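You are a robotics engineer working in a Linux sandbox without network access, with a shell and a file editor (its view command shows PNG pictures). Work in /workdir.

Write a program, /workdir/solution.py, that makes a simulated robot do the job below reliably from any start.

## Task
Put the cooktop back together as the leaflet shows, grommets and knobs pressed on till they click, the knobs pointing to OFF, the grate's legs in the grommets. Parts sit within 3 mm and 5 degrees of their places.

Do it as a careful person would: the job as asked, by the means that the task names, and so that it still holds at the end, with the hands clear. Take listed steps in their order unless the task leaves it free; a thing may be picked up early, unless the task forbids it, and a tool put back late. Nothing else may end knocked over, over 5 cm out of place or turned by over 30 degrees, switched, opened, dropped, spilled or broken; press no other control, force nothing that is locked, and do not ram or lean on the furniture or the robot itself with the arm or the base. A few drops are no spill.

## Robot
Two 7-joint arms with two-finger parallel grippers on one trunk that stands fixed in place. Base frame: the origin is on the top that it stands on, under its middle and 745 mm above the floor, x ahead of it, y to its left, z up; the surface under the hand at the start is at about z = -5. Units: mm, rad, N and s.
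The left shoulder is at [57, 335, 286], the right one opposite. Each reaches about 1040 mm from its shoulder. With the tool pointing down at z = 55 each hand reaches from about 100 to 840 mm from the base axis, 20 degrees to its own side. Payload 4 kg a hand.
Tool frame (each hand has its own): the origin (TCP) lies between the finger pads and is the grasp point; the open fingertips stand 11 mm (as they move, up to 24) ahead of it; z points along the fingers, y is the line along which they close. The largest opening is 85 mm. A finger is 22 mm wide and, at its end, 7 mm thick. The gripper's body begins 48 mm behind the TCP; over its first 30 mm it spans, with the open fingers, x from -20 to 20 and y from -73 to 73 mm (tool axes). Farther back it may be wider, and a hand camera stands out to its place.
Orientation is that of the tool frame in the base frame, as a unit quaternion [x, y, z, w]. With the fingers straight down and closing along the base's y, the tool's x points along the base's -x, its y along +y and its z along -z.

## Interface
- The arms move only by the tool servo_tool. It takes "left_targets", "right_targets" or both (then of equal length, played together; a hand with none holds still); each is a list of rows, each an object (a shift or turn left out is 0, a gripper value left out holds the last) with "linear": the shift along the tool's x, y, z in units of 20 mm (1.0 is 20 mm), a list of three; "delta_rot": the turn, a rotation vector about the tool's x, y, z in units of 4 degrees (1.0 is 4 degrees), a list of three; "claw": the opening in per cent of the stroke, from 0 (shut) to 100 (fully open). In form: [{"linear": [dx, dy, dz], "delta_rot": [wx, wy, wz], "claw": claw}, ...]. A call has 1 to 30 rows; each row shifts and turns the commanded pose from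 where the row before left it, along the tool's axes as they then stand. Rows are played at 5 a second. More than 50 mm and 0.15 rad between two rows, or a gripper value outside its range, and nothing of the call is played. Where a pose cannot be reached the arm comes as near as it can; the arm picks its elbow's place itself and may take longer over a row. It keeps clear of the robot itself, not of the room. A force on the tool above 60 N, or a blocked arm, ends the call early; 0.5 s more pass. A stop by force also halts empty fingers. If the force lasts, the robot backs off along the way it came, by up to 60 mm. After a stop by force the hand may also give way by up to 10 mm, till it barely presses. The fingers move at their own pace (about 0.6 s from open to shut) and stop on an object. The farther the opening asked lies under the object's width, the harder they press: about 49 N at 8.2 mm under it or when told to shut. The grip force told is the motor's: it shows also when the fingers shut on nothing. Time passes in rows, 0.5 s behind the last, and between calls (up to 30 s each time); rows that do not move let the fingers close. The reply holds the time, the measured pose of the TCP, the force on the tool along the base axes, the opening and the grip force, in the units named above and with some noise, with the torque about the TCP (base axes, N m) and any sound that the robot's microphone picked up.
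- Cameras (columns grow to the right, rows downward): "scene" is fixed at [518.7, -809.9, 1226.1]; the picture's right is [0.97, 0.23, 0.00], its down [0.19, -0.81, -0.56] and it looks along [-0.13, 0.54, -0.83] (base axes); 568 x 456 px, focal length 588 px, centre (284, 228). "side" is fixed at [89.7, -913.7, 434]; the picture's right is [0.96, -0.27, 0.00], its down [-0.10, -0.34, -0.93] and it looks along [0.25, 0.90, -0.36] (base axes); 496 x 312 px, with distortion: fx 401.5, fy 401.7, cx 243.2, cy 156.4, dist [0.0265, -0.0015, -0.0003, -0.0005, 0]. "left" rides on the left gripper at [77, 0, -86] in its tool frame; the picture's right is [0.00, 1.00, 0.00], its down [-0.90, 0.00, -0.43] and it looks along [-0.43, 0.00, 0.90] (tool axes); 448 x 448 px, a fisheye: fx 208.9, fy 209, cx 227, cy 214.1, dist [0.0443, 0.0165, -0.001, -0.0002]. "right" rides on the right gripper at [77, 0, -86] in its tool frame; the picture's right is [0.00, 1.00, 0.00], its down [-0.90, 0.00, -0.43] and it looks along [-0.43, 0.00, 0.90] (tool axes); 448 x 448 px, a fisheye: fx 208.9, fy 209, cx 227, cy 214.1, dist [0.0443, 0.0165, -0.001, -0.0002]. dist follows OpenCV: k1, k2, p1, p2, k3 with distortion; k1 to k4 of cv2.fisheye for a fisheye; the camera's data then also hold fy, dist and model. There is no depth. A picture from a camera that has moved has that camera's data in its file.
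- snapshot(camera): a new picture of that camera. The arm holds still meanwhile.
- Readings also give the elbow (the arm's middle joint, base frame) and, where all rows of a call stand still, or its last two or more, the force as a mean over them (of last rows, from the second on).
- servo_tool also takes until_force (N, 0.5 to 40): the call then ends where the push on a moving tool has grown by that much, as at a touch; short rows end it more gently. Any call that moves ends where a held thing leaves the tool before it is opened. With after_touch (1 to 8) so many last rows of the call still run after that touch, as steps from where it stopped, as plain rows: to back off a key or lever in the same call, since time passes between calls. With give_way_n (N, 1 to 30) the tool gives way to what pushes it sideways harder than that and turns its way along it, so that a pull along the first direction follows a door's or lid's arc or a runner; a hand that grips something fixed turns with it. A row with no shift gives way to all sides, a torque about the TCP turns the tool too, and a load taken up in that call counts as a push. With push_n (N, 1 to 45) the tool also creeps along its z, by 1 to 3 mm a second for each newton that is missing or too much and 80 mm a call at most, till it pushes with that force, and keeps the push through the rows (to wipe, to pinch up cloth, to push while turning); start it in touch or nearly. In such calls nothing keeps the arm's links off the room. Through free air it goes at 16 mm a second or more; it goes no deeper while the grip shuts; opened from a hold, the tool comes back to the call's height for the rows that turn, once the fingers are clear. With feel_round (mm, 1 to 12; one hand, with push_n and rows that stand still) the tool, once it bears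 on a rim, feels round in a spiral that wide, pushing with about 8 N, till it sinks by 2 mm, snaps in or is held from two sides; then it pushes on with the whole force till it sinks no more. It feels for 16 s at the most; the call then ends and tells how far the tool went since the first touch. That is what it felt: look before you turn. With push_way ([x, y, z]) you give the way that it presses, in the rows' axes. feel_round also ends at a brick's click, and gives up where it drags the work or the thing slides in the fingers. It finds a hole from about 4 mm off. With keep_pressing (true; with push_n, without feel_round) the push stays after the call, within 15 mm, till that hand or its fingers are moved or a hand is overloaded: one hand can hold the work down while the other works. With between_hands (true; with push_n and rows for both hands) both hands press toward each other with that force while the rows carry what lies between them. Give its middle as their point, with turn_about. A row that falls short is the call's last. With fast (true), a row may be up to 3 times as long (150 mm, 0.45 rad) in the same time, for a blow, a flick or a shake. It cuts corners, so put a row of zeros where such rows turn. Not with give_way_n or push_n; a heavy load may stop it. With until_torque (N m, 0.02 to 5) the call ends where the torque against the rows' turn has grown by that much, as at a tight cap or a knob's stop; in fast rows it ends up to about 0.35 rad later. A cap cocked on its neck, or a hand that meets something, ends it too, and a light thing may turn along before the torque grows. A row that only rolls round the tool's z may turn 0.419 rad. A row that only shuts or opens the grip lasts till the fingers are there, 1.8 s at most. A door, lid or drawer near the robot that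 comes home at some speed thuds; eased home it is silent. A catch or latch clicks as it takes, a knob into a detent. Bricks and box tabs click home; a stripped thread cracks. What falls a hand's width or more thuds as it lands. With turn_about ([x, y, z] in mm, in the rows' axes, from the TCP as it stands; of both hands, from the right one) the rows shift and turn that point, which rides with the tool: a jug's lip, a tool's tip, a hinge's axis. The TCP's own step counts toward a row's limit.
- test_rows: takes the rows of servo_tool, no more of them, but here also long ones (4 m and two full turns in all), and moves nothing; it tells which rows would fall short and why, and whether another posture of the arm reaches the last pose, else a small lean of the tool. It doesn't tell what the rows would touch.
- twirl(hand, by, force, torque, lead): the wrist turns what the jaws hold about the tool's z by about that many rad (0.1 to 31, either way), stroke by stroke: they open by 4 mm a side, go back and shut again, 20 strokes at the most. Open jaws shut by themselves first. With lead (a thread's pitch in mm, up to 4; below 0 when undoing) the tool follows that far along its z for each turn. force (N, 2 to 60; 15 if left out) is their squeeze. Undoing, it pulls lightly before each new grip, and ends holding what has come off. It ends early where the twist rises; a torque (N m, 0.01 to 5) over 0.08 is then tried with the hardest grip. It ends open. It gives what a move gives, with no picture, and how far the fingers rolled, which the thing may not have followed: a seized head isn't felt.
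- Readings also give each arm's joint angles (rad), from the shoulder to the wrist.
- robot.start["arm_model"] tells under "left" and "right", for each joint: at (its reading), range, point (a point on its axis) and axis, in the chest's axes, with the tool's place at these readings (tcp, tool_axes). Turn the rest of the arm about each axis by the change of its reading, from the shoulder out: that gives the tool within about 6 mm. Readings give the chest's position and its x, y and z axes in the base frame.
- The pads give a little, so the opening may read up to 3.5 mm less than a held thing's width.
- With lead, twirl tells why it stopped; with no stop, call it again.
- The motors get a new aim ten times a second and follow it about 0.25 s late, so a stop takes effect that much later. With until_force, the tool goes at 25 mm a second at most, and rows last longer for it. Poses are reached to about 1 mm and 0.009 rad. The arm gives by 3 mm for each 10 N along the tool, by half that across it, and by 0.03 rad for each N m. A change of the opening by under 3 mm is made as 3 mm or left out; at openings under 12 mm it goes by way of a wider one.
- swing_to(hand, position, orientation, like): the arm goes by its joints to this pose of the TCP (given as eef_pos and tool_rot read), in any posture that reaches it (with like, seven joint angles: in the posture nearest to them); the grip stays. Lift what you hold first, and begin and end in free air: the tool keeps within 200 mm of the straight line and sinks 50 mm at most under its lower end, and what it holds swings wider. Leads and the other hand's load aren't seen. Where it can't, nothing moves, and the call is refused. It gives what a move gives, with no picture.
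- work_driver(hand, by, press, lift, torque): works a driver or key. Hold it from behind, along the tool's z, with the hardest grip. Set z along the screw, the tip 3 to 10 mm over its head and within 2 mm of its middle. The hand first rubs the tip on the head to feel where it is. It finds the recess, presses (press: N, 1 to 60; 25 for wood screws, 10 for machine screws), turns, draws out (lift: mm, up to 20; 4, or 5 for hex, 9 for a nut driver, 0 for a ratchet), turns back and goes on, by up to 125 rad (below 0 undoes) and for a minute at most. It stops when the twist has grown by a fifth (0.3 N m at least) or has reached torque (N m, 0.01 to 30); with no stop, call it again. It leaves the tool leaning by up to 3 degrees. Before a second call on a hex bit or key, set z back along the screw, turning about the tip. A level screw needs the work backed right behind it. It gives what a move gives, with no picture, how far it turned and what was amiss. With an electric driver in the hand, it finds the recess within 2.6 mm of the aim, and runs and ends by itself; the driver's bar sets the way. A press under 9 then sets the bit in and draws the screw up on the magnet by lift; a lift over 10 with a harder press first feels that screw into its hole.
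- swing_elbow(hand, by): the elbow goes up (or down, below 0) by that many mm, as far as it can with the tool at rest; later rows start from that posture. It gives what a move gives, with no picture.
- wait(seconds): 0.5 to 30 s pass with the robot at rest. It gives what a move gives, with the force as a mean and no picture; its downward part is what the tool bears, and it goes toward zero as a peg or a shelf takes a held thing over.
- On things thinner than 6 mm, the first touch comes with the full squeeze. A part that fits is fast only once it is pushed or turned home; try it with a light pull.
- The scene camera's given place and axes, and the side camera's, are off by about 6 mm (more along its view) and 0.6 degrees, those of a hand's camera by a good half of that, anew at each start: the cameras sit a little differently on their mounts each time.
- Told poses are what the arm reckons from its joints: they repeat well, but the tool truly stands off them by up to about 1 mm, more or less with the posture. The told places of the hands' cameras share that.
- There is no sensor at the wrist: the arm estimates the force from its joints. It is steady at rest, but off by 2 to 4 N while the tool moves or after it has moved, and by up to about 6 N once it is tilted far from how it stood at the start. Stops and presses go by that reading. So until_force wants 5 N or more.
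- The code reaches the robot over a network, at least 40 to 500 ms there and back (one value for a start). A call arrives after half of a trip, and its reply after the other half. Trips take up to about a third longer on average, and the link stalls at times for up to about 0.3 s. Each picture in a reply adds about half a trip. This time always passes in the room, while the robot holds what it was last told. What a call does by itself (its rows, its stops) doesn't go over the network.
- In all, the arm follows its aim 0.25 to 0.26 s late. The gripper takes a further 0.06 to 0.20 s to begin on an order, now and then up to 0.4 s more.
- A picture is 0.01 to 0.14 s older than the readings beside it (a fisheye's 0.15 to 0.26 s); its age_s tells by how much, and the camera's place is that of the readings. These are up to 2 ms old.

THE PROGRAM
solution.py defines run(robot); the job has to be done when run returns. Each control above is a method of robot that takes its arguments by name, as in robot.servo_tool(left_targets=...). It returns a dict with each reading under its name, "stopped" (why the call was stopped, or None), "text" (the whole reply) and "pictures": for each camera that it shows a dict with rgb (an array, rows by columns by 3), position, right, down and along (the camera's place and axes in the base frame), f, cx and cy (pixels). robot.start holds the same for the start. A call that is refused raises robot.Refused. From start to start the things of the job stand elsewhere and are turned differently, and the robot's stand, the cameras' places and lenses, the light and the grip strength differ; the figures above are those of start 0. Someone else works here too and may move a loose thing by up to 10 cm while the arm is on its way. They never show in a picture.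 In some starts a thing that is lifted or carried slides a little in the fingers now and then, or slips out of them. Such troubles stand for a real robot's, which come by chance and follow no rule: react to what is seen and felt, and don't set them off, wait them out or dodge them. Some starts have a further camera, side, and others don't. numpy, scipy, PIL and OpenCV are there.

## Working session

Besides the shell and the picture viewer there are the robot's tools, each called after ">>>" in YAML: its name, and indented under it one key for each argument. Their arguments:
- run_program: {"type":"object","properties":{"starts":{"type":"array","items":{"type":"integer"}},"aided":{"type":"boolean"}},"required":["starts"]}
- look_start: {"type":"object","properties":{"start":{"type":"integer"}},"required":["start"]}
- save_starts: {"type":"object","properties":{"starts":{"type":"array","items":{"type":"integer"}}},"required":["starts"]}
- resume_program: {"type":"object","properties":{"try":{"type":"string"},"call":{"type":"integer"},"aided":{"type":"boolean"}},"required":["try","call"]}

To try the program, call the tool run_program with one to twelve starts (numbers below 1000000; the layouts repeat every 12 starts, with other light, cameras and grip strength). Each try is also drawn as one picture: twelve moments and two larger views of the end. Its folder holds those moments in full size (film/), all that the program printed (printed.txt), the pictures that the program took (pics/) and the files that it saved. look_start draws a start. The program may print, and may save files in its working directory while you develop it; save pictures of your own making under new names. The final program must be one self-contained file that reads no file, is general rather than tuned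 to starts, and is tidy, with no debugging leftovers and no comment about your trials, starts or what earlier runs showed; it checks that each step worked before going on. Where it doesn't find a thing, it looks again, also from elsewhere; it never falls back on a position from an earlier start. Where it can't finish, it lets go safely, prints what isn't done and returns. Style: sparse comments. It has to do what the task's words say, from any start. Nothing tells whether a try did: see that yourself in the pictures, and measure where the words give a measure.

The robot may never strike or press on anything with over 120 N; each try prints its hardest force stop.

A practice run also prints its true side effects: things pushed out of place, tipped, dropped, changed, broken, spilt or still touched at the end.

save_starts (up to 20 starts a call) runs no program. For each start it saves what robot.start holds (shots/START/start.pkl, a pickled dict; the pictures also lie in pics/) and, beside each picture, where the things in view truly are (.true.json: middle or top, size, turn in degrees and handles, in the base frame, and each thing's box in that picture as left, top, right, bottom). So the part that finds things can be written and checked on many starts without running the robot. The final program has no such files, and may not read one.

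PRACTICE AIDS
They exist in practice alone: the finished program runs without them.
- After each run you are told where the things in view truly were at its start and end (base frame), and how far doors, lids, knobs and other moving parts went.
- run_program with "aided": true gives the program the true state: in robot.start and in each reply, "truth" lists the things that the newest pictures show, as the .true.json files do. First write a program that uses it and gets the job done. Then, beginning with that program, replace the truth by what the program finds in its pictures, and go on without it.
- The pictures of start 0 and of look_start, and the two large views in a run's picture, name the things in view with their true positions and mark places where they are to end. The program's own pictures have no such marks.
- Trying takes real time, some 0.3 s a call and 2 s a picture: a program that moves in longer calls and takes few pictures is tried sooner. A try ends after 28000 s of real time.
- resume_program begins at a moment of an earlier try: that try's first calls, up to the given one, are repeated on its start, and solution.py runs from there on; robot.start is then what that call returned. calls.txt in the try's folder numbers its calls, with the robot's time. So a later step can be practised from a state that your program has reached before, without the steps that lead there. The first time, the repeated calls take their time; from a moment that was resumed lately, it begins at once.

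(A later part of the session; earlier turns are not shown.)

View /workdir/view/scenes0.png

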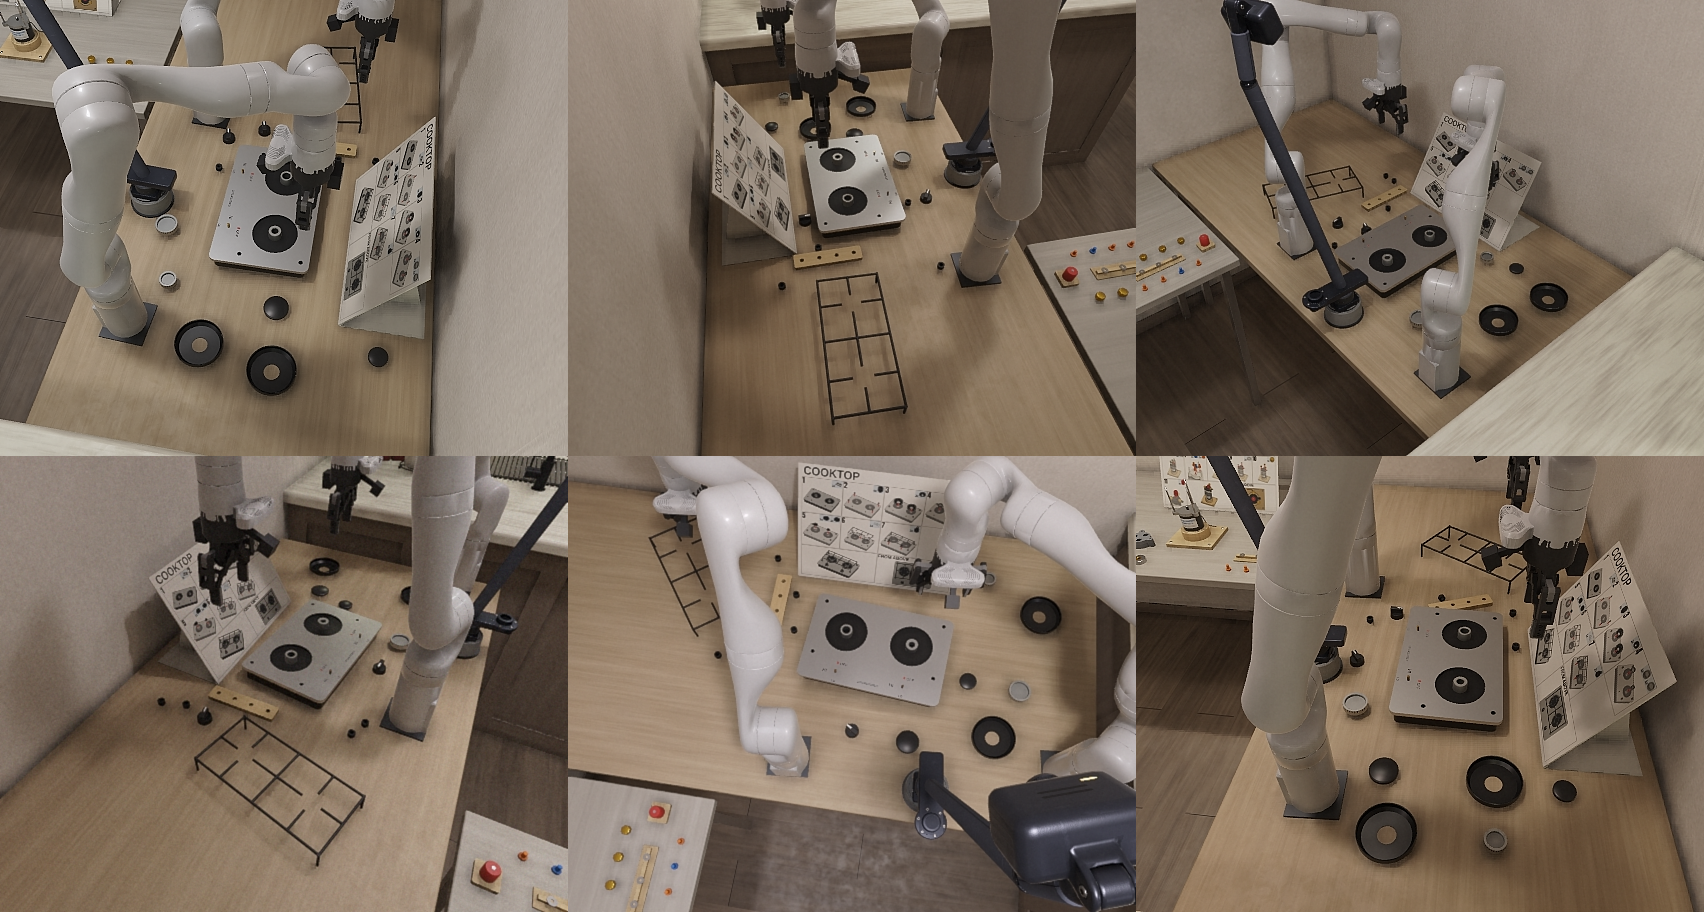

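View /workdir/view/scenes1.png

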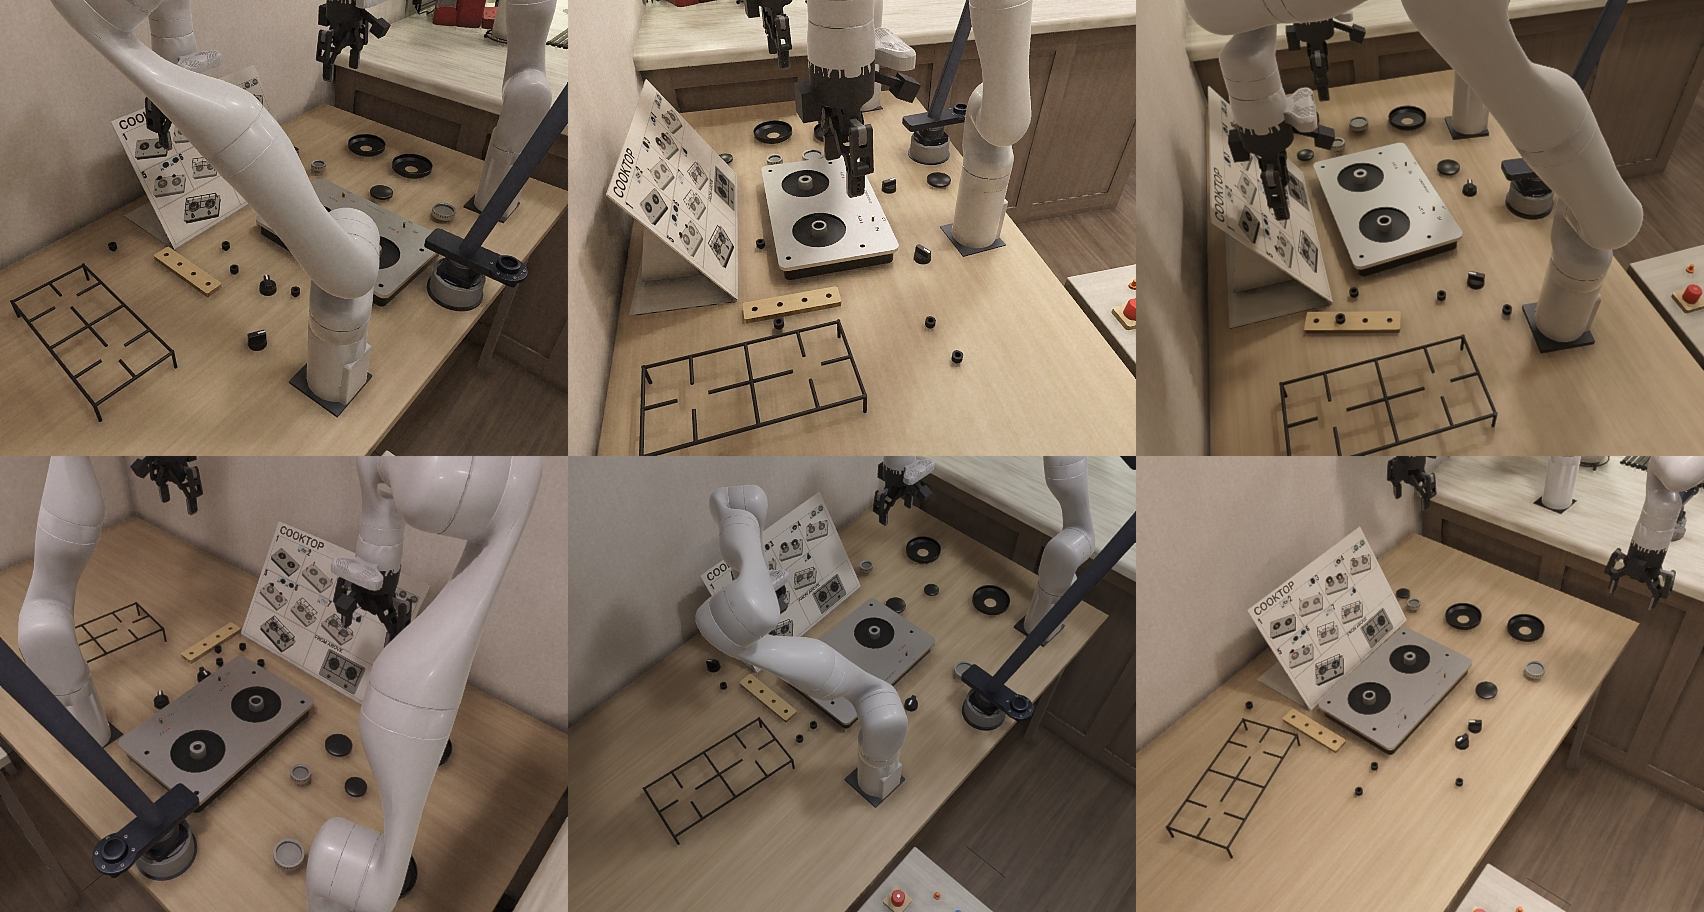

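```bash
cd /workdir; cat > dev/layouts.py <<'E'
import json,pickle,cv2,numpy as np,os
def truth(i):
    seen={}
    for c in ['scene','left','right','side']:
        p=f'/workdir/shots/{i}/pics/000_{c}.true.json'
        if os.path.exists(p):
            for t in json.load(open(p))['things']:
                seen[(t['name'],tuple(t['centre']))]=t
    return list(seen.values())
if __name__=='__main__':
    tiles=[]
    for i in range(12):
        im=np.full((330,520,3),255,np.uint8)
        P=lambda x,y:(int((900-y)/3),int((850-x)/3))
        s=pickle.load(open(f'shots/{i}/start.pkl','rb'))
        T=truth(i)
        for t in T:
            c=t['centre'];a=np.radians(t['yaw']);u=np.array([np.cos(a),np.sin(a)]);v=np.array([-u[1],u[0]])
            col={'gas knob':(0,0,255),'grate grommet':(0,150,0)}.get(t['name'],(255,0,0) if 'crown' in t['name'] else (0,0,0))
            if t['size'][0]>150 or t['size'][1]>150:
                sx,sy=t['size'][:2]
                pts=[P(*(np.array(c[:2])+u*sx/2*p+v*sy/2*q)) for p,q in [(1,1),(1,-1),(-1,-1),(-1,1)]]
                cv2.polylines(im,[np.array(pts)],True,col)
            else: cv2.circle(im,P(*c[:2]),int(t['size'][0]/6),col,1)
        for p in [(0,0),(60,330),(60,-330)]: cv2.circle(im,P(*p),16,(150,150,150),-1)
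        for h in ['left','right']: cv2.drawMarker(im,P(*s[h+'_eef_pos'][:2]),(200,0,200))
        cv2.putText(im,str(i),(5,20),0,.7,(0,0,0)); cv2.rectangle(im,(0,0),(519,329),(0,0,0))
        tiles.append(im)
        print(i,len(T),[(t['name'][:7],t['centre'],t['yaw']) for t in T if t['name'] in('cooktop','pan grate','leaflet')], {(t['name'],t['tilt'],t['foot_top_z'][0]) for t in T if t['tilt'] or t['foot_top_z'][0]!=T[0]['foot_top_z'][0]}, s['arm_model']['left']['point'][0], s['pictures']['left']['f'],s['pictures']['left']['rgb'].shape)
    cv2.imwrite('view/layouts.png',np.vstack([np.hstack(tiles[3*k:3*k+3]) for k in range(4)]))
E
python3 dev/layouts.py; grep -o "'name.*" dev/truths.txt | sed "s/'centre[^]]*]//; s/'yaw.*//" | sort | uniq -c
```

```text
0 16 [('cooktop', [307.0, 27.0, 24.0], -86.0), ('pan gra', [379.0, 490.0, 18.0], -78.0), ('leaflet', [609.0, -22.0, 128.0], -87.0)] set() [60.0, 330.0, -128.3] 208.9 (448, 448, 3)
1 16 [('cooktop', [344.0, 13.0, 23.0], -86.0), ('pan gra', [391.0, 499.0, 16.0], -89.0), ('leaflet', [622.0, 31.0, 127.0], -86.0)] set() [60.0, 330.0, -128.3] 208.9 (448, 448, 3)
2 16 [('cooktop', [284.0, 86.0, 24.0], -178.0), ('pan gra', [245.0, 528.0, 18.0], -17.0), ('leaflet', [610.0, 117.0, 128.0], -89.0)] set() [60.0, 330.0, -128.3] 208.9 (448, 448, 3)
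3 16 [('cooktop', [346.0, 219.0, 23.0], -96.0), ('pan gra', [253.0, 633.0, 17.0], 167.0), ('leaflet', [614.0, 223.0, 127.0], -91.0)] set() [60.0, 330.0, -128.3] 208.9 (448, 448, 3)
4 16 [('cooktop', [344.0, 133.0, 27.0], -100.0), ('pan gra', [537.0, 625.0, 20.0], -148.0), ('leaflet', [640.0, 139.0, 131.0], -95.0)] set() [60.0, 330.0, -128.3] 208.9 (448, 448, 3)
5 16 [('cooktop', [311.0, 10.0, 23.0], -94.0), ('pan gra', [385.0, 476.0, 17.0], -35.0), ('leaflet', [598.0, -44.0, 127.0], -92.0)] {('grate grommet', 94, -9.0)} [60.0, 330.0, -128.3] 208.9 (448, 448, 3)
6 16 [('cooktop', [250.0, 18.0, 24.0], -3.0), ('pan gra', [446.0, 546.0, 17.0], -5.0), ('leaflet', [621.0, 72.0, 127.0], -91.0)] set() [60.0, 330.0, -128.3] 208.9 (448, 448, 3)
7 16 [('cooktop', [343.0, 169.0, 27.0], -96.0), ('pan gra', [575.0, 552.0, 20.0], 177.0), ('leaflet', [625.0, 124.0, 130.0], -100.0)] set() [60.0, 330.0, -128.3] 208.9 (448, 448, 3)
8 16 [('cooktop', [337.0, -38.0, 19.0], -79.0), ('pan gra', [397.0, 437.0, 13.0], -174.0), ('leaflet', [588.0, 7.0, 123.0], -84.0)] {('grate grommet', 0, -4.0)} [60.0, 330.0, -128.3] 208.9 (448, 448, 3)
9 16 [('cooktop', [255.0, 124.0, 28.0], -179.0), ('pan gra', [237.0, 560.0, 21.0], 170.0), ('leaflet', [621.0, 125.0, 131.0], -91.0)] set() [60.0, 330.0, -128.3] 208.9 (448, 448, 3)
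10 16 [('cooktop', [325.0, 117.0, 21.0], -87.0), ('pan gra', [317.0, 591.0, 14.0], 82.0), ('leaflet', [610.0, 123.0, 124.0], -86.0)] set() [60.0, 330.0, -128.3] 208.9 (448, 448, 3)
11 15 [('cooktop', [872.0, -295.0, -141.0], -177.0), ('pan gra', [1322.0, -388.0, -148.0], -160.0), ('leaflet', [857.0, -540.0, -38.0], -176.0)] set() [60.0, 330.0, -128.3] 208.9 (448, 448, 3)
     12 'name': 'cooktop', , 'size': [360.0, 235.0, 58.0], 
     24 'name': 'drip ring', , 'size': [107.0, 104.0, 20.0], 
     24 'name': 'gas knob', , 'size': [36.0, 34.0, 27.0], 
     48 'name': 'grate grommet', , 'size': [18.0, 18.0, 18.0], 
     11 'name': 'grommet block', , 'size': [40.0, 175.0, 13.0], 
     12 'name': 'large burner cap', , 'size': [58.0, 58.0, 14.0], 
     12 'name': 'large burner crown', , 'size': [54.0, 54.0, 26.0], 
     12 'name': 'leaflet', , 'size': [420.0, 193.0, 265.0], 
     12 'name': 'pan grate', , 'size': [316.0, 151.0, 45.0], 
     12 'name': 'small burner cap', , 'size': [44.0, 44.0, 14.0], 
     12 'name': 'small burner crown', , 'size': [40.0, 40.0, 26.0], 
```

View /workdir/view/layouts.png

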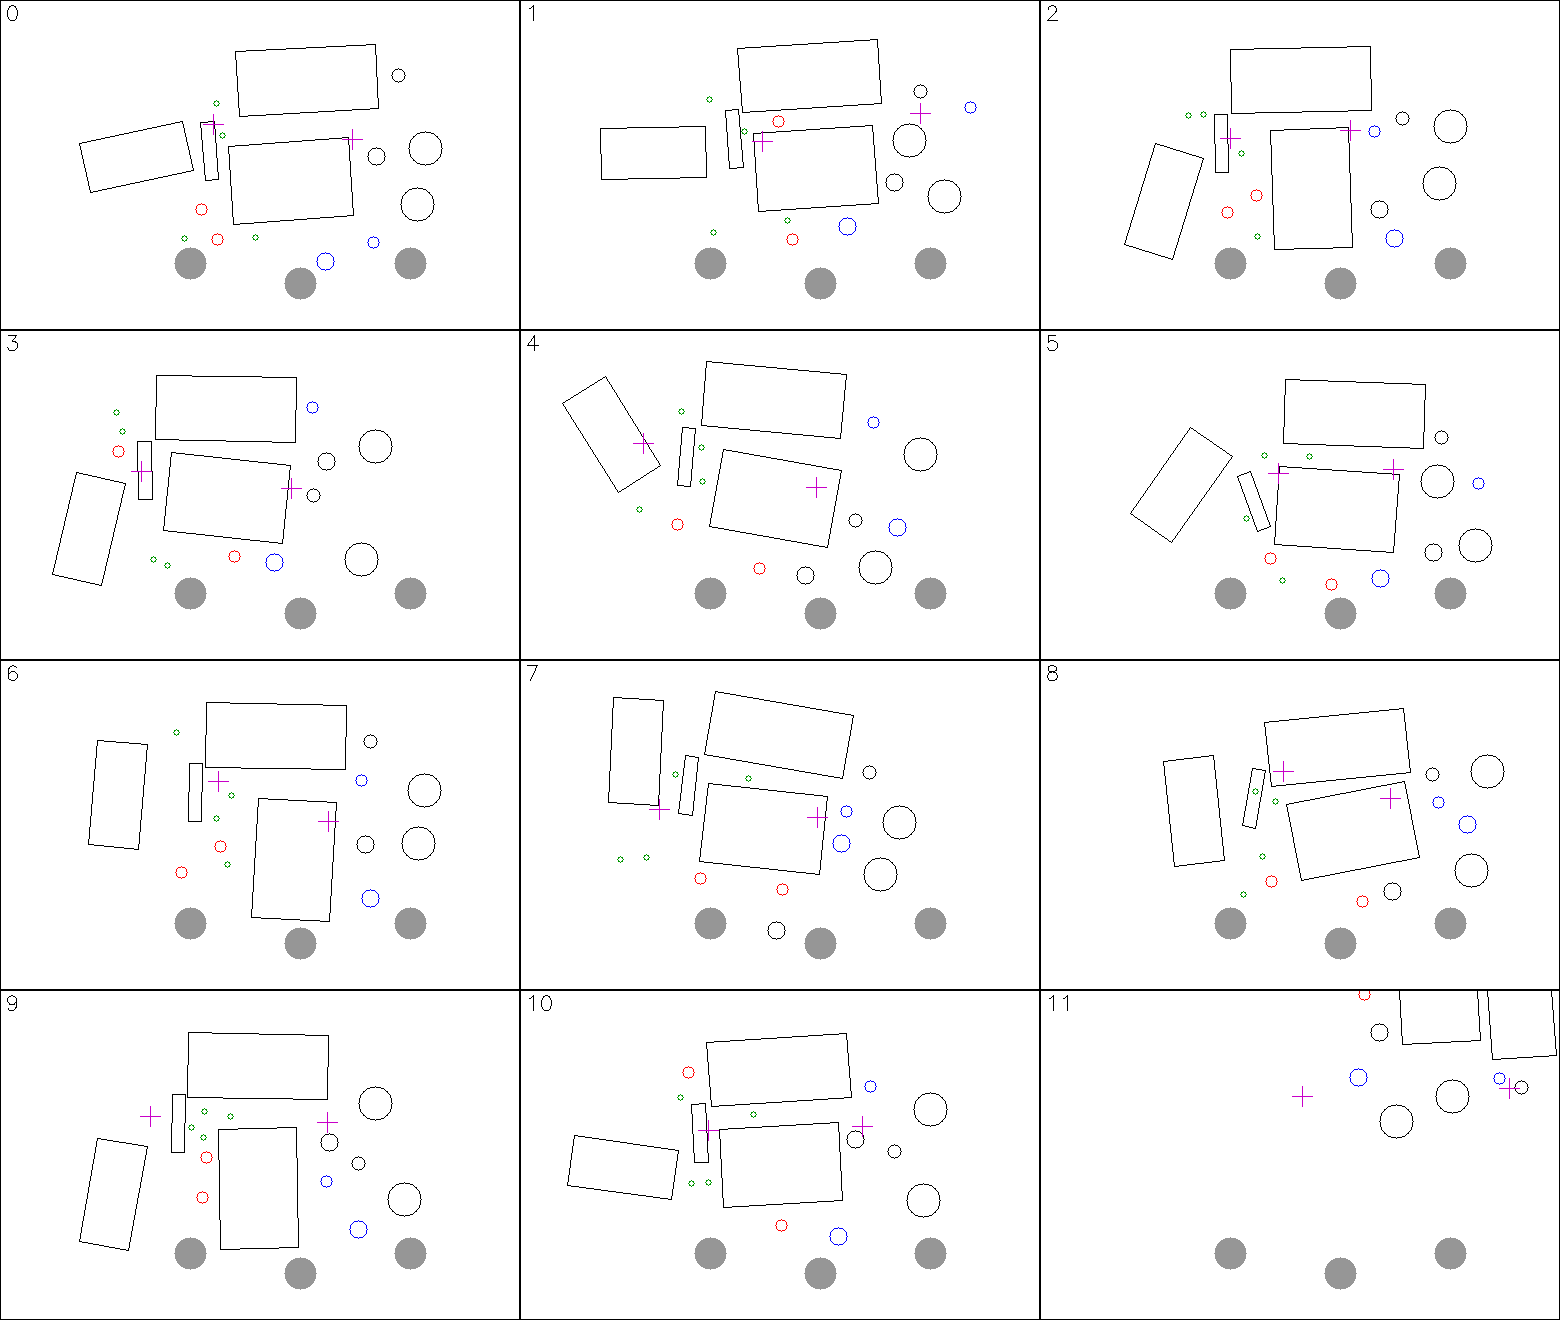

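>>> save_starts:
  starts: [12,17,20,23,35,29,1211,13]

```text
shots/12: start.pkl, pics/000_scene.true.json, pics/000_right.true.json, pics/000_left.true.json, pics/000_side.true.json
shots/17: start.pkl, pics/000_scene.true.json, pics/000_right.true.json, pics/000_left.true.json, pics/000_side.true.json
shots/20: start.pkl, pics/000_scene.true.json, pics/000_right.true.json, pics/000_left.true.json, pics/000_side.true.json
shots/23: start.pkl, pics/000_scene.true.json, pics/000_right.true.json, pics/000_left.true.json, pics/000_side.true.json
shots/35: start.pkl, pics/000_scene.true.json, pics/000_right.true.json, pics/000_left.true.json, pics/000_side.true.json
shots/29: start.pkl, pics/000_scene.true.json, pics/000_right.true.json, pics/000_left.true.json, pics/000_side.true.json
shots/1211: start.pkl, pics/000_scene.true.json, pics/000_right.true.json, pics/000_left.true.json, pics/000_side.true.json
shots/13: start.pkl, pics/000_scene.true.json, pics/000_right.true.json, pics/000_left.true.json, pics/000_side.true.json
```

>>> look_start:
  start: 11

```text
clock: 0.0
left_eef_pos: [531.6, 112.7, 152.0]
left_tool_rot: [0.001, 1.0, 0.0, 0.0]
left_ft_force: [0.0, 0.0, 0.0]
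left_moment: [0.0, 0.0, 0.0]
left_gripper_width: 85.1
left_finger_force: 0.1
left_joint angles: [0.105, 0.712, -0.564, 1.464, 0.407, 1.082, 2.393]
left_elbow: [331.9, 308.0, 607.0]
right_eef_pos: [554.3, -508.8, 167.2]
right_tool_rot: [0.001, 1.0, -0.001, -0.001]
right_ft_force: [0.0, 0.0, 0.0]
right_moment: [0.0, 0.0, 0.0]
right_gripper_width: 85.1
right_finger_force: 0.1
right_joint angles: [0.037, 0.696, 0.674, 1.447, -0.45, 1.155, -2.436]
right_elbow: [332.9, -327.1, 606.1]
chest position: [0.2, 0.0, 285.7]
chest axes: [[1.0, -0.0004, 0.0], [0.0004, 1.0, 0.0], [0.0, 0.0, 1.0]]
pictures: runs/003_start11/pics/000_scene.png, runs/003_start11/pics/000_right.png, runs/003_start11/pics/000_left.png, runs/003_start11/pics/000_side.png
```

```bash
cd /workdir; python3 -c "
import cv2, numpy as np,sys,pickle
sys.path.insert(0,'dev')
from layouts import truth
def pad(i,h=456):
    return np.pad(i,((0,h-i.shape[0]),(0,0),(0,0)))
cv2.imwrite('view/a.png',np.hstack([pad(cv2.imread(f'runs/003_start11/pics/000_{c}.png')) for c in ['scene','left','right','side']]))
for i in [11,23,35,1211,0,12,5,17,29,8,20,1,13]:
    s=pickle.load(open(f'shots/{i}/start.pkl','rb'))
    print(i,s['left_eef_pos'],s['right_eef_pos'],s['pictures']['scene']['position'],list(s['pictures']))
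    print('   ',[(t['name'][-7:],[int(x) for x in t['centre']],int(t['yaw']))+((t['tilt'],) if t['tilt'] else ()) for t in truth(i)])
"
```

```text
11 [531.6, 112.7, 152.0] [554.3, -508.8, 167.2] [1650.3  414.3 1021.4] ['scene', 'right', 'left', 'side']
    [('cooktop', [872, -295, -141], -177), ('ip ring', [457, -168, -160], -178), ('r crown', [589, -56, -157], -82), ('ner cap', [724, -119, -163], 110), ('ip ring', [530, -336, -160], 140), ('r crown', [585, -479, -157], 99), ('ner cap', [557, -543, -163], -1), ('n grate', [1322, -388, -148], -160), ('as knob', [899, -68, -157], -100), ('as knob', [838, -74, -157], -141), ('grommet', [998, -4, -161], 152), ('grommet', [1087, -184, -161], 90), ('grommet', [1161, -166, -161], -112), ('grommet', [1149, -557, -161], 29), ('leaflet', [857, -540, -38], -176)]
23 [465.5, 280.6, 297.2] [445.6, -113.5, 315.2] [-332.   637.1  857.8] ['scene', 'right', 'left', 'side']
    [('cooktop', [352, 74, 22], -87), ('ip ring', [225, -341, 3], -88), ('r crown', [113, -209, 6], 8), ('ner cap', [175, -74, 0], -160), ('ip ring', [393, -268, 3], -130), ('r crown', [536, -213, 6], -171), ('ner cap', [600, -240, 0], 89), ('n grate', [444, 524, 15], -70), ('as knob', [125, 101, 6], -10), ('as knob', [130, 40, 6], -51), ('grommet', [60, 200, 2], -118), ('grommet', [241, 290, 2], -180), ('grommet', [222, 363, 2], -22), ('grommet', [614, 351, 2], 119), ('t block', [430, 302, -1], -86), ('leaflet', [596, 59, 125], -86)]
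35 [444.1, 313.3, 348.8] [361.7, -103.4, 345.1] [-149.3  731.4  919.7] ['scene', 'right', 'left', 'side']
    [('cooktop', [352, 74, 27], -87), ('ip ring', [225, -341, 8], -88), ('r crown', [113, -209, 11], 8), ('ner cap', [175, -74, 5], -160), ('ip ring', [393, -268, 8], -130), ('r crown', [536, -213, 11], -171), ('ner cap', [600, -241, 5], 89), ('n grate', [445, 524, 21], -70), ('as knob', [125, 101, 12], -10), ('as knob', [130, 40, 12], -51), ('grommet', [60, 200, 7], -118), ('grommet', [241, 290, 7], -180), ('grommet', [222, 363, 7], -22), ('grommet', [614, 351, 7], 119), ('t block', [430, 302, 5], -86), ('leaflet', [596, 59, 131], -86)]
1211 [469.4, 273.3, 353.3] [366.5, -85.2, 334.2] [-171.6  751.   885.9] ['scene', 'right', 'left', 'side']
    [('cooktop', [352, 74, 23], -87), ('ip ring', [225, -341, 4], -88), ('r crown', [113, -209, 7], 8), ('ner cap', [175, -74, 1], -160), ('ip ring', [393, -268, 4], -130), ('r crown', [536, -213, 7], -171), ('ner cap', [600, -241, 1], 89), ('n grate', [445, 524, 16], -70), ('as knob', [125, 101, 7], -10), ('as knob', [130, 40, 7], -51), ('grommet', [60, 200, 3], -118), ('grommet', [241, 290, 3], -180), ('grommet', [222, 363, 3], -22), ('grommet', [614, 351, 3], 119), ('t block', [430, 302, 0], -86), ('leaflet', [596, 59, 126], -86)]
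0 [477.8, 260.4, 316.9] [431.5, -158.9, 321.4] [ 518.7 -809.9 1226.1] ['scene', 'right', 'left', 'side']
    [('cooktop', [307, 27, 24], -86), ('ip ring', [237, -352, 5], 156), ('r crown', [67, -76, 8], -172), ('ner cap', [381, -230, 2], -146), ('ip ring', [406, -376, 5], -52), ('r crown', [122, -221, 8], -73), ('ner cap', [624, -294, 2], 116), ('n grate', [379, 490, 18], -78), ('as knob', [223, 297, 9], 19), ('as knob', [133, 247, 9], 17), ('grommet', [139, 135, 4], 159), ('grommet', [136, 347, 4], 87), ('grommet', [443, 232, 4], -64), ('grommet', [541, 250, 4], 63), ('t block', [397, 271, 2], -86), ('leaflet', [609, -22, 128], -87)]
12 [436.0, 144.5, 299.9] [429.2, -165.1, 282.7] [ -12.5 -128.7 1173.7] ['scene', 'right', 'left', 'side']
    [('cooktop', [307, 27, 20], -86), ('ip ring', [237, -352, 1], 156), ('r crown', [67, -76, 4], -172), ('ner cap', [381, -230, -2], -146), ('ip ring', [406, -376, 1], -52), ('r crown', [122, -221, 4], -73), ('ner cap', [624, -294, -2], 116), ('n grate', [379, 490, 13], -78), ('as knob', [223, 297, 4], 19), ('as knob', [133, 247, 4], 17), ('grommet', [139, 135, 0], 159), ('grommet', [136, 347, 0], 87), ('grommet', [443, 232, 0], -64), ('grommet', [541, 250, 0], 63), ('leaflet', [609, -22, 124], -87), ('t block', [397, 271, -3], -86)]
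5 [421.0, 183.2, 327.3] [430.7, -159.1, 304.8] [ 272.  -761.   766.2] ['scene', 'right', 'left', 'side']
    [('cooktop', [311, 10, 23], -94), ('ip ring', [203, -406, 4], -105), ('r crown', [106, -122, 7], 72), ('ner cap', [184, -280, 1], 114), ('ip ring', [397, -292, 4], 95), ('r crown', [390, -414, 7], 92), ('ner cap', [528, -304, 1], -1), ('n grate', [385, 476, 17], -35), ('as knob', [86, 25, 8], 35), ('as knob', [166, 210, 8], -95), ('grommet', [474, 226, 3], 180), ('grommet', [99, 174, 3], 22), ('grommet', [285, 281, 3], 21, 94), ('grommet', [470, 93, 3], -95), ('leaflet', [598, -44, 127], -92), ('t block', [335, 258, 1], -70)]
17 [445.5, 114.3, 256.2] [464.1, -282.1, 356.6] [428.3 691.9 987.7] ['scene', 'right', 'left', 'side']
    [('cooktop', [311, 10, 29], -94), ('ip ring', [203, -406, 10], -105), ('r crown', [106, -122, 13], 72), ('ner cap', [184, -280, 7], 114), ('ip ring', [397, -292, 10], 95), ('r crown', [390, -414, 13], 92), ('ner cap', [528, -304, 7], -1), ('n grate', [385, 476, 22], -35), ('as knob', [86, 25, 13], 35), ('as knob', [166, 210, 13], -95), ('grommet', [474, 226, 9], 180), ('grommet', [99, 174, 9], 22), ('grommet', [285, 281, 9], 21, 94), ('grommet', [470, 93, 9], -95), ('leaflet', [598, -44, 132], -92), ('t block', [335, 258, 6], -70)]
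29 [438.3, 140.7, 352.0] [487.6, -239.9, 267.5] [ 340.1 -815.6  670.5] ['scene', 'right', 'left', 'side']
    [('cooktop', [311, 10, 25], -94), ('ip ring', [203, -406, 6], -105), ('r crown', [106, -122, 9], 72), ('ner cap', [184, -280, 3], 114), ('ip ring', [397, -292, 6], 95), ('r crown', [390, -414, 9], 92), ('ner cap', [528, -304, 3], -1), ('n grate', [385, 476, 19], -35), ('as knob', [86, 25, 10], 35), ('as knob', [166, 210, 10], -95), ('grommet', [474, 226, 5], 180), ('grommet', [99, 174, 5], 22), ('grommet', [285, 281, 5], 21, 94), ('grommet', [470, 93, 5], -95), ('leaflet', [598, -44, 129], -92), ('t block', [335, 258, 3], -70)]
8 [516.6, 168.4, 246.4] [433.9, -151.7, 259.8] [421.8 821.2 788.1] ['scene', 'right', 'left', 'side']
    [('cooktop', [337, -38, 19], -79), ('ip ring', [220, -395, 0], 28), ('r crown', [358, -383, 3], 6), ('ner cap', [157, -158, -3], 133), ('ip ring', [516, -442, 0], 10), ('r crown', [422, -296, 3], 14), ('ner cap', [507, -278, -3], -36), ('n grate', [397, 437, 13], -174), ('as knob', [126, -66, 4], 170), ('as knob', [185, 206, 4], -116), ('grommet', [262, 233, -1], -85), ('grommet', [148, 289, -1], -97), ('grommet', [457, 255, 5], -100), ('grommet', [427, 194, -1], 96), ('leaflet', [588, 7, 123], -84), ('t block', [435, 259, -3], -100)]
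20 [441.2, 127.6, 256.4] [478.5, -258.3, 303.1] [-118.   -42.8 1162.5] ['scene', 'right', 'left', 'side']
    [('cooktop', [337, -38, 19], -79), ('ip ring', [220, -395, 0], 28), ('r crown', [358, -383, 3], 6), ('ner cap', [157, -158, -3], 133), ('ip ring', [516, -442, 0], 10), ('r crown', [422, -296, 3], 14), ('ner cap', [507, -278, -3], -36), ('n grate', [397, 437, 13], -174), ('as knob', [126, -66, 4], 170), ('as knob', [185, 206, 4], -116), ('grommet', [262, 233, -1], -85), ('grommet', [148, 289, -1], -97), ('grommet', [457, 255, 5], -100), ('grommet', [427, 194, -1], 96), ('leaflet', [588, 7, 123], -84), ('t block', [435, 259, -3], -100)]
1 [426.6, 171.3, 344.6] [510.3, -301.3, 252.3] [452.  873.9 897. ] ['scene', 'right', 'left', 'side']
    [('cooktop', [344, 13, 23], -86), ('ip ring', [260, -372, 4], 165), ('r crown', [170, -81, 7], -66), ('ner cap', [302, -224, 1], 3), ('ip ring', [429, -269, 4], -113), ('r crown', [528, -451, 7], -167), ('ner cap', [575, -300, 1], -123), ('n grate', [391, 499, 16], -89), ('as knob', [133, 83, 7], 151), ('as knob', [486, 124, 7], 93), ('grommet', [153, 321, 3], 6), ('grommet', [190, 98, 3], -41), ('grommet', [457, 228, 3], 25), ('grommet', [553, 331, 3], 113), ('t block', [434, 257, 0], -86), ('leaflet', [622, 31, 127], -86)]
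13 [497.1, 219.7, 252.3] [479.9, -255.3, 314.9] [  175.  -1139.    899.8] ['scene', 'right', 'left', 'side']
    [('cooktop', [344, 13, 21], -86), ('ip ring', [260, -372, 2], 165), ('r crown', [170, -81, 5], -66), ('ner cap', [302, -224, -1], 3), ('ip ring', [429, -269, 2], -113), ('r crown', [528, -451, 5], -167), ('ner cap', [575, -300, -1], -123), ('n grate', [391, 499, 15], -89), ('as knob', [133, 83, 6], 151), ('as knob', [486, 124, 6], 93), ('grommet', [153, 321, 1], 6), ('grommet', [190, 98, 1], -41), ('grommet', [457, 228, 1], 25), ('grommet', [553, 331, 1], 113), ('t block', [434, 257, -1], -86), ('leaflet', [622, 31, 125], -86)]
```

View /workdir/view/a.png

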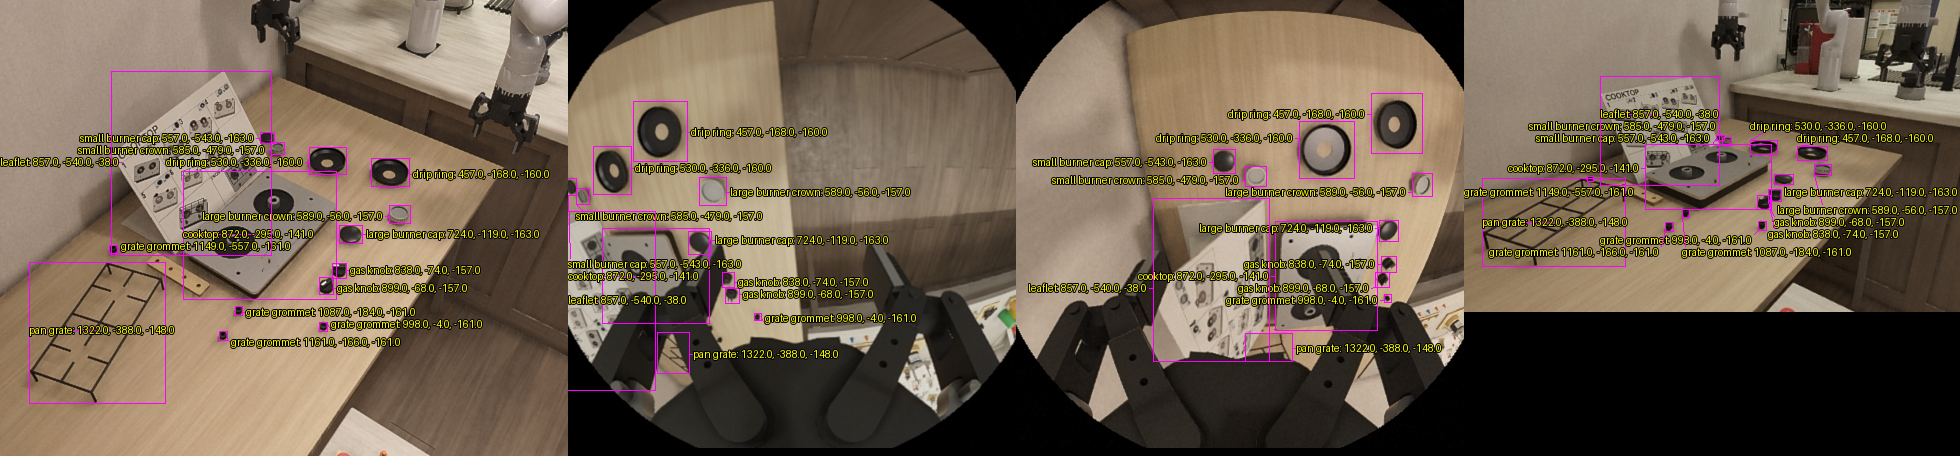

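```bash
cd /workdir; cat > dev/base0.py <<'E'
import numpy as np, cv2, pickle
from scipy.spatial.transform import Rotation as Rot
def down(yaw,tilt=0.0):
    return Rot.from_euler('z',yaw,degrees=True).as_matrix()@Rot.from_euler('y',-tilt,degrees=True).as_matrix()@np.diag([-1.,1,-1])
class Arm:
    def __init__(s,robot,hand):
        s.robot,s.hand=robot,hand; s.take(robot.start)
    def take(s,r):
        s.r=r; h=s.hand
        if h+'_eef_pos' in r:
            s.pos=np.array(r[h+'_eef_pos']); s.R=Rot.from_quat(r[h+'_tool_rot']).as_matrix(); s.q=np.array(r[h+'_joint angles'])
            s.force=np.array(r[h+'_ft_force']); s.width=r[h+'_gripper_width']
        return r
    def rows(s,pos,R,step=40,turn=0.14,claw=None):
        w=Rot.from_matrix(s.R.T@R).as_rotvec(); d=np.array(pos)-s.pos
        n=max(1,int(np.ceil(max(np.linalg.norm(d)/step,np.linalg.norm(w)/turn))))
        out=[]
        for k in range(n):
            Rk=s.R@Rot.from_rotvec(w*k/n).as_matrix()
            row={'linear':(Rk.T@d/n/20).tolist(),'delta_rot':(np.degrees(w/n)/4).tolist()}
            if claw is not None: row['claw']=claw
            out.append(row)
        return out
    def play(s,rows,**kw):
        for i in range(0,len(rows),30):
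            r=s.take(s.robot.servo_tool(**{s.hand+'_targets':rows[i:i+30]},**kw))
            if r['stopped']: print('STOP',r['stopped']); break
        return r
    def go(s,pos,R=None,step=40,claw=None,**kw):
        R=s.R if R is None else R
        r=s.play(s.rows(pos,R,step,claw=claw),**kw)
        print(s.hand,'go',np.round(pos,1),'err',np.round(s.pos-pos,1),np.round(np.degrees(Rot.from_matrix(s.R@R.T).as_rotvec()),2),'q',s.q,'F',s.force,'w',s.width,'t',r['clock'],list(r['pictures']))
        return r
    def grip(s,c): return s.play([{'claw':c}])
    def snap(s): return s.robot.snapshot(camera=s.hand)
def things(robot,name): return [t for t in robot.start['truth'] if name in t['name']]
E
cat dev/base0.py > solution.py; cat >> solution.py <<'E'
def run(robot):
    print(robot.start['truth'])
    L,R=Arm(robot,'left'),Arm(robot,'right')
    print(R.go([330,-159,330],down(0))['text'])
    print(R.snap()['text'])
    n=np.array([-0.81,0,0.59]); up=np.array([0.59,0,0.81]); c=np.array([609,-22,128.])
    Rr=down(3,54)
    def cam(a,p,Rr): a.go(p-Rr@np.array([77,0,-86]),Rr); return a.snap()
    cam(R,c+n*260,Rr)
    for v,ys in [(70,[-150,-50,50,150]),(-10,[150,50,-50,-150]),(-70,[-100,100])]:
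        for y in ys: cam(R,c+n*135+up*v+np.array([-0.05*y,y,0]),Rr)
    R.go([330,-159,330],down(0))
E
```

```text
(no output)
```

>>> run_program:
  starts: [0]
  aided: true

```text
start 0: the program ran to its end; ended at 23 s after 25 calls; force stops 0; side effects: none; picture: runs/004_start0/film.png
truly, at the start (base frame, mm): cooktop middle [307.0, 27.0, 24.0], turned -86.0 degrees; drip ring middle [237.0, -352.0, 5.0], turned 156.0 degrees; large burner crown middle [67.0, -76.0, 8.0], turned -172.0 degrees; large burner cap middle [381.0, -230.0, 2.0], turned -146.0 degrees; drip ring middle [406.0, -376.0, 5.0], turned -52.0 degrees; small burner crown middle [122.0, -221.0, 8.0], turned -73.0 degrees; small burner cap middle [624.0, -294.0, 2.0], turned 116.0 degrees; pan grate middle [379.0, 490.0, 18.0], turned -78.0 degrees; gas knob middle [223.0, 297.0, 9.0], turned 19.0 degrees; gas knob middle [133.0, 247.0, 9.0], turned 17.0 degrees; grate grommet middle [139.0, 135.0, 4.0], turned 159.0 degrees; grate grommet middle [136.0, 347.0, 4.0], turned 87.0 degrees; grate grommet middle [443.0, 232.0, 4.0], turned -64.0 degrees; grate grommet middle [541.0, 250.0, 4.0], turned 63.0 degrees; grommet block middle [397.0, 271.0, 2.0], turned -86.0 degrees; leaflet middle [609.0, -22.0, 128.0], turned -87.0 degrees
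truly, at the end (base frame, mm): cooktop middle [307.0, 27.0, 24.0], turned -86.0 degrees; drip ring middle [237.0, -352.0, 5.0], turned 156.0 degrees; large burner crown middle [67.0, -76.0, 8.0], turned -172.0 degrees; large burner cap middle [381.0, -230.0, 2.0], turned -146.0 degrees; drip ring middle [406.0, -376.0, 5.0], turned -52.0 degrees; small burner crown middle [122.0, -221.0, 8.0], turned -73.0 degrees; small burner cap middle [624.0, -294.0, 2.0], turned 116.0 degrees; pan grate middle [379.0, 490.0, 18.0], turned -78.0 degrees; gas knob middle [223.0, 297.0, 9.0], turned 19.0 degrees; gas knob middle [133.0, 247.0, 9.0], turned 17.0 degrees; grate grommet middle [139.0, 135.0, 4.0], turned 159.0 degrees; grate grommet middle [136.0, 347.0, 4.0], turned 87.0 degrees; grate grommet middle [443.0, 232.0, 4.0], turned -64.0 degrees; grate grommet middle [541.0, 250.0, 4.0], turned 63.0 degrees; grommet block middle [397.0, 271.0, 2.0], turned -86.0 degrees; leaflet middle [609.0, -22.0, 128.0], turned -87.0 degrees
t_gripper_width: 85.2
left_finger_force: 0.0
left_joint angles: [-0.497, 0.445, -1.011, 1.475, 0.375, 1.429, 2.618]
left_elbow: [210.9, 421.0, 668.1]
right_eef_pos: [329.8, -159.0, 329.6]
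right_tool_rot: [0.001, 1.0, 0.0, 0.002]
right_ft_force: [1.6, -0.4, 1.1]
right_moment: [0.0, 0.37, -0.05]
right_gripper_width: 85.2
right_finger_force: 0.0
right_joint angles: [-0.133, 0.061, -0.733, 1.74, 0.045, 1.353, 2.531]
right_elbow: [80.0, -340.0, 706.1]
right joints allow a turn about the tool's z of: [5.585, -0.524]
chest position: [0.1, 0.0, 285.9]
chest axes: [[1.0, 0.0, 0.0], [0.0, 1.0, 0.0], [0.0, 0.0, 1.0]]
taken
right go [513.1 -16.  293.1] err [-0.4  1.4  0.6] [-0.08  0.2   0.18] q [ 0.817  0.325 -0.202  1.981  1.429  0.777  1.129] F [-1.1  0.1  0.2] w 85.2 t 3.5 []
right go [ 663.1 -166.   276.1] err [ 0.3 -1.9 -0.7] [-0.08  0.1   0.18] q [ 0.372  0.384 -0.031  1.953  1.927  0.304  1.   ] F [0.  0.3 1.3] w 85.2 t 5.6 []
right go [658.1 -66.  276.1] err [ 0.2 -0.2  1.1] [-0.02  0.1  -0.18] q [ 0.583  0.468 -0.056  1.801  1.548  0.478  1.246] F [0.4 0.6 1.8] w 85.2 t 7.7 []
right go [653.1  34.  276.1] err [-0.   0.4 -0.7] [ 0.03 -0.15 -0.28] q [ 0.719  0.593 -0.122  1.585  1.377  0.665  1.356] F [-1.6  1.2  1.4] w 85.2 t 9.0 []
right go [648.1 134.  276.1] err [-0.1 -0.1  1.1] [ 0.08 -0.15 -0.13] q [ 0.833  0.745 -0.178  1.292  1.251  0.838  1.491] F [0.  1.  2.4] w 85.2 t 10.3 []
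right go [600.9 134.  211.3] err [ 0.4  0.1 -0.6] [0.17 0.36 0.44] q [ 0.925  0.766 -0.113  1.482  1.395  0.789  1.199] F [0.8 2.  1.7] w 85.2 t 12.4 []
right go [605.9  34.  211.3] err [-0.4 -0.6  0.4] [ 0.19 -0.15 -0.08] q [ 0.841  0.628 -0.04   1.778  1.618  0.651  0.969] F [0.8 0.4 0.4] w 85.2 t 13.9 []
right go [610.9 -66.  211.3] err [-0.9  1.   0.4] [-0.12 -0.31  0.02] q [ 0.689  0.525 -0.012  2.005  1.951  0.559  0.724] F [-0.6  0.9  2.4] w 85.2 t 15.2 []
right go [ 615.9 -166.   211.3] err [ 0.3 -0.4  0.8] [-0.38  0.09  0.02] q [ 0.407  0.45  -0.066  2.157  2.349  0.504  0.503] F [0.3 1.4 1.9] w 85.2 t 16.6 []
right go [ 578.  -116.   162.7] err [-0.2  0.3 -0.3] [ 0.02  0.2  -0.03] q [ 0.559  0.574 -0.11   2.215  2.29   0.709  0.38 ] F [0.8 0.3 3. ] w 85.2 t 18.1 []
right go [568.   84.  162.7] err [ 0.7 -0.5  1.8] [ 0.19 -0.15 -0.08] q [ 0.915  0.752 -0.126  1.74   1.644  0.791  0.85 ] F [1.2 2.  0. ] w 85.2 t 20.7 []
right go [ 330 -159  330] err [ 0.4  0.  -0.3] [ 0.34 -0.34  0.23] q [-0.028  0.051 -0.613  1.745  0.028  1.349  2.555] F [1.4 0.3 0.7] w 85.2 t 23.4 []
```

```bash
cd /workdir; ls runs/004_start0 runs/004_start0/pics; head -c 600 runs/004_start0/printed.txt; head -5 runs/004_start0/calls.txt; cat > dev/cam.py <<'E'
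import numpy as np, cv2, json, glob
def load(p):
    d=json.load(open(p.replace('.png','.json')))
    d={k:(np.array(v) if isinstance(v,list) else v) for k,v in d.items()}
    d['rgb']=cv2.imread(p)[...,::-1].copy(); return d
def project(c,P):
    P=np.asarray(P,float)-c['position']
    x,y,z=P@c['right'],P@c['down'],P@c['along']
    if c.get('model')=='fisheye':
        r=np.hypot(x,y)+1e-9; t=np.arctan2(r,z); k=c['dist']; t2=t*t
        d=t*(1+t2*(k[0]+t2*(k[1]+t2*(k[2]+t2*k[3]))))
        return np.stack([c['cx']+c['f']*d*x/r,c['cy']+c['fy']*d*y/r],-1)
    return np.stack([c['cx']+c['f']*x/z,c['cy']+c['f']*y/z],-1)
def plane(c,o,u,v,w,h,s):
    a,b=np.meshgrid((np.arange(int(w/s))+.5)*s-w/2,(np.arange(int(h/s))+.5)*s-h/2)
    m=project(c,np.array(o)+a[...,None]*np.array(u)+b[...,None]*np.array(v)).astype(np.float32)
    return cv2.remap(c['rgb'],m[...,0],m[...,1],cv2.INTER_CUBIC)
def top(c,o,w,h,s): return plane(c,o,[0,-1,0],[-1,0,0],w,h,s)
def facing(c,o,w,h,s):
    d=np.array(o)-c['position']; d/=np.linalg.norm(d); u=np.cross(d,[0,0,1.]); u/=np.linalg.norm(u); v=np.cross(d,u)
    return plane(c,o,u,v,w,h,s)
def grid(ims,n,path='/workdir/view/a.png'):
    h=max(i.shape[0] for i in ims);w=max(i.shape[1] for i in ims)
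    ims=[np.dstack([i]*3) if i.ndim==2 else i for i in ims]
    ims=[np.pad(i,((0,h-i.shape[0]),(0,w-i.shape[1]),(0,0))) for i in ims]
    while len(ims)%n: ims.append(ims[0]*0)
    cv2.imwrite(path,np.vstack([np.hstack(ims[i:i+n]) for i in range(0,len(ims),n)])[...,::-1])
def gam(i,g=0.55): return (255*(i/255.)**g).astype(np.uint8)
E
python3 -c "
import sys; sys.path.insert(0,'dev')
from cam import *
fs=sorted(glob.glob('runs/004_start0/pics/*right.png'))
print(fs)
ims=[cv2.resize(load(f)['rgb'][:330][::-1,::-1],None,fx=2,fy=2,interpolation=cv2.INTER_CUBIC) for f in fs]
grid([ims[i] for i in [1,6,7,8,9,10]],2)
"
```

```text
runs/004_start0:
calls.txt
film
film.png
pics
printed.txt
solution.py

runs/004_start0/pics:
000_left.json
000_left.png
000_right.json
000_right.png
000_scene.json
000_scene.png
000_side.json
000_side.png
002_right.json
002_right.png
004_right.json
004_right.png
007_right.json
007_right.png
009_right.json
009_right.png
011_right.json
011_right.png
013_right.json
013_right.png
016_right.json
016_right.png
018_right.json
018_right.png
020_right.json
020_right.png
022_right.json
022_right.png
025_right.json
025_right.png
027_right.json
027_right.png
[{'name': 'cooktop', 'centre': [307.0, 27.0, 24.0], 'size': [360.0, 235.0, 58.0], 'yaw': -86.0, 'tilt': 0, 'foot_top_z': [-5.0, 53.0]}, {'name': 'drip ring', 'centre': [237.0, -352.0, 5.0], 'size': [107.0, 104.0, 20.0], 'yaw': 156.0, 'tilt': 0, 'foot_top_z': [-5.0, 15.0]}, {'name': 'large burner crown', 'centre': [67.0, -76.0, 8.0], 'size': [54.0, 54.0, 26.0], 'yaw': -172.0, 'tilt': 0, 'foot_top_z': [-5.0, 21.0]}, {'name': 'large burner cap', 'centre': [381.0, -230.0, 2.0], 'size': [58.0, 58.0, 14.0], 'yaw': -146.0, 'tilt': 0, 'foot_top_z': [-5.0, 9.0]}, {'name': 'drip ring', 'centre': [406.0,1 1.2 s servo_tool
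2 1.3 s snapshot
3 3.5 s servo_tool
4 3.6 s snapshot
5 5.6 s servo_tool
['runs/004_start0/pics/000_right.png', 'runs/004_start0/pics/002_right.png', 'runs/004_start0/pics/004_right.png', 'runs/004_start0/pics/007_right.png', 'runs/004_start0/pics/009_right.png', 'runs/004_start0/pics/011_right.png', 'runs/004_start0/pics/013_right.png', 'runs/004_start0/pics/016_right.png', 'runs/004_start0/pics/018_right.png', 'runs/004_start0/pics/020_right.png', 'runs/004_start0/pics/022_right.png', 'runs/004_start0/pics/025_right.png', 'runs/004_start0/pics/027_right.png']
```

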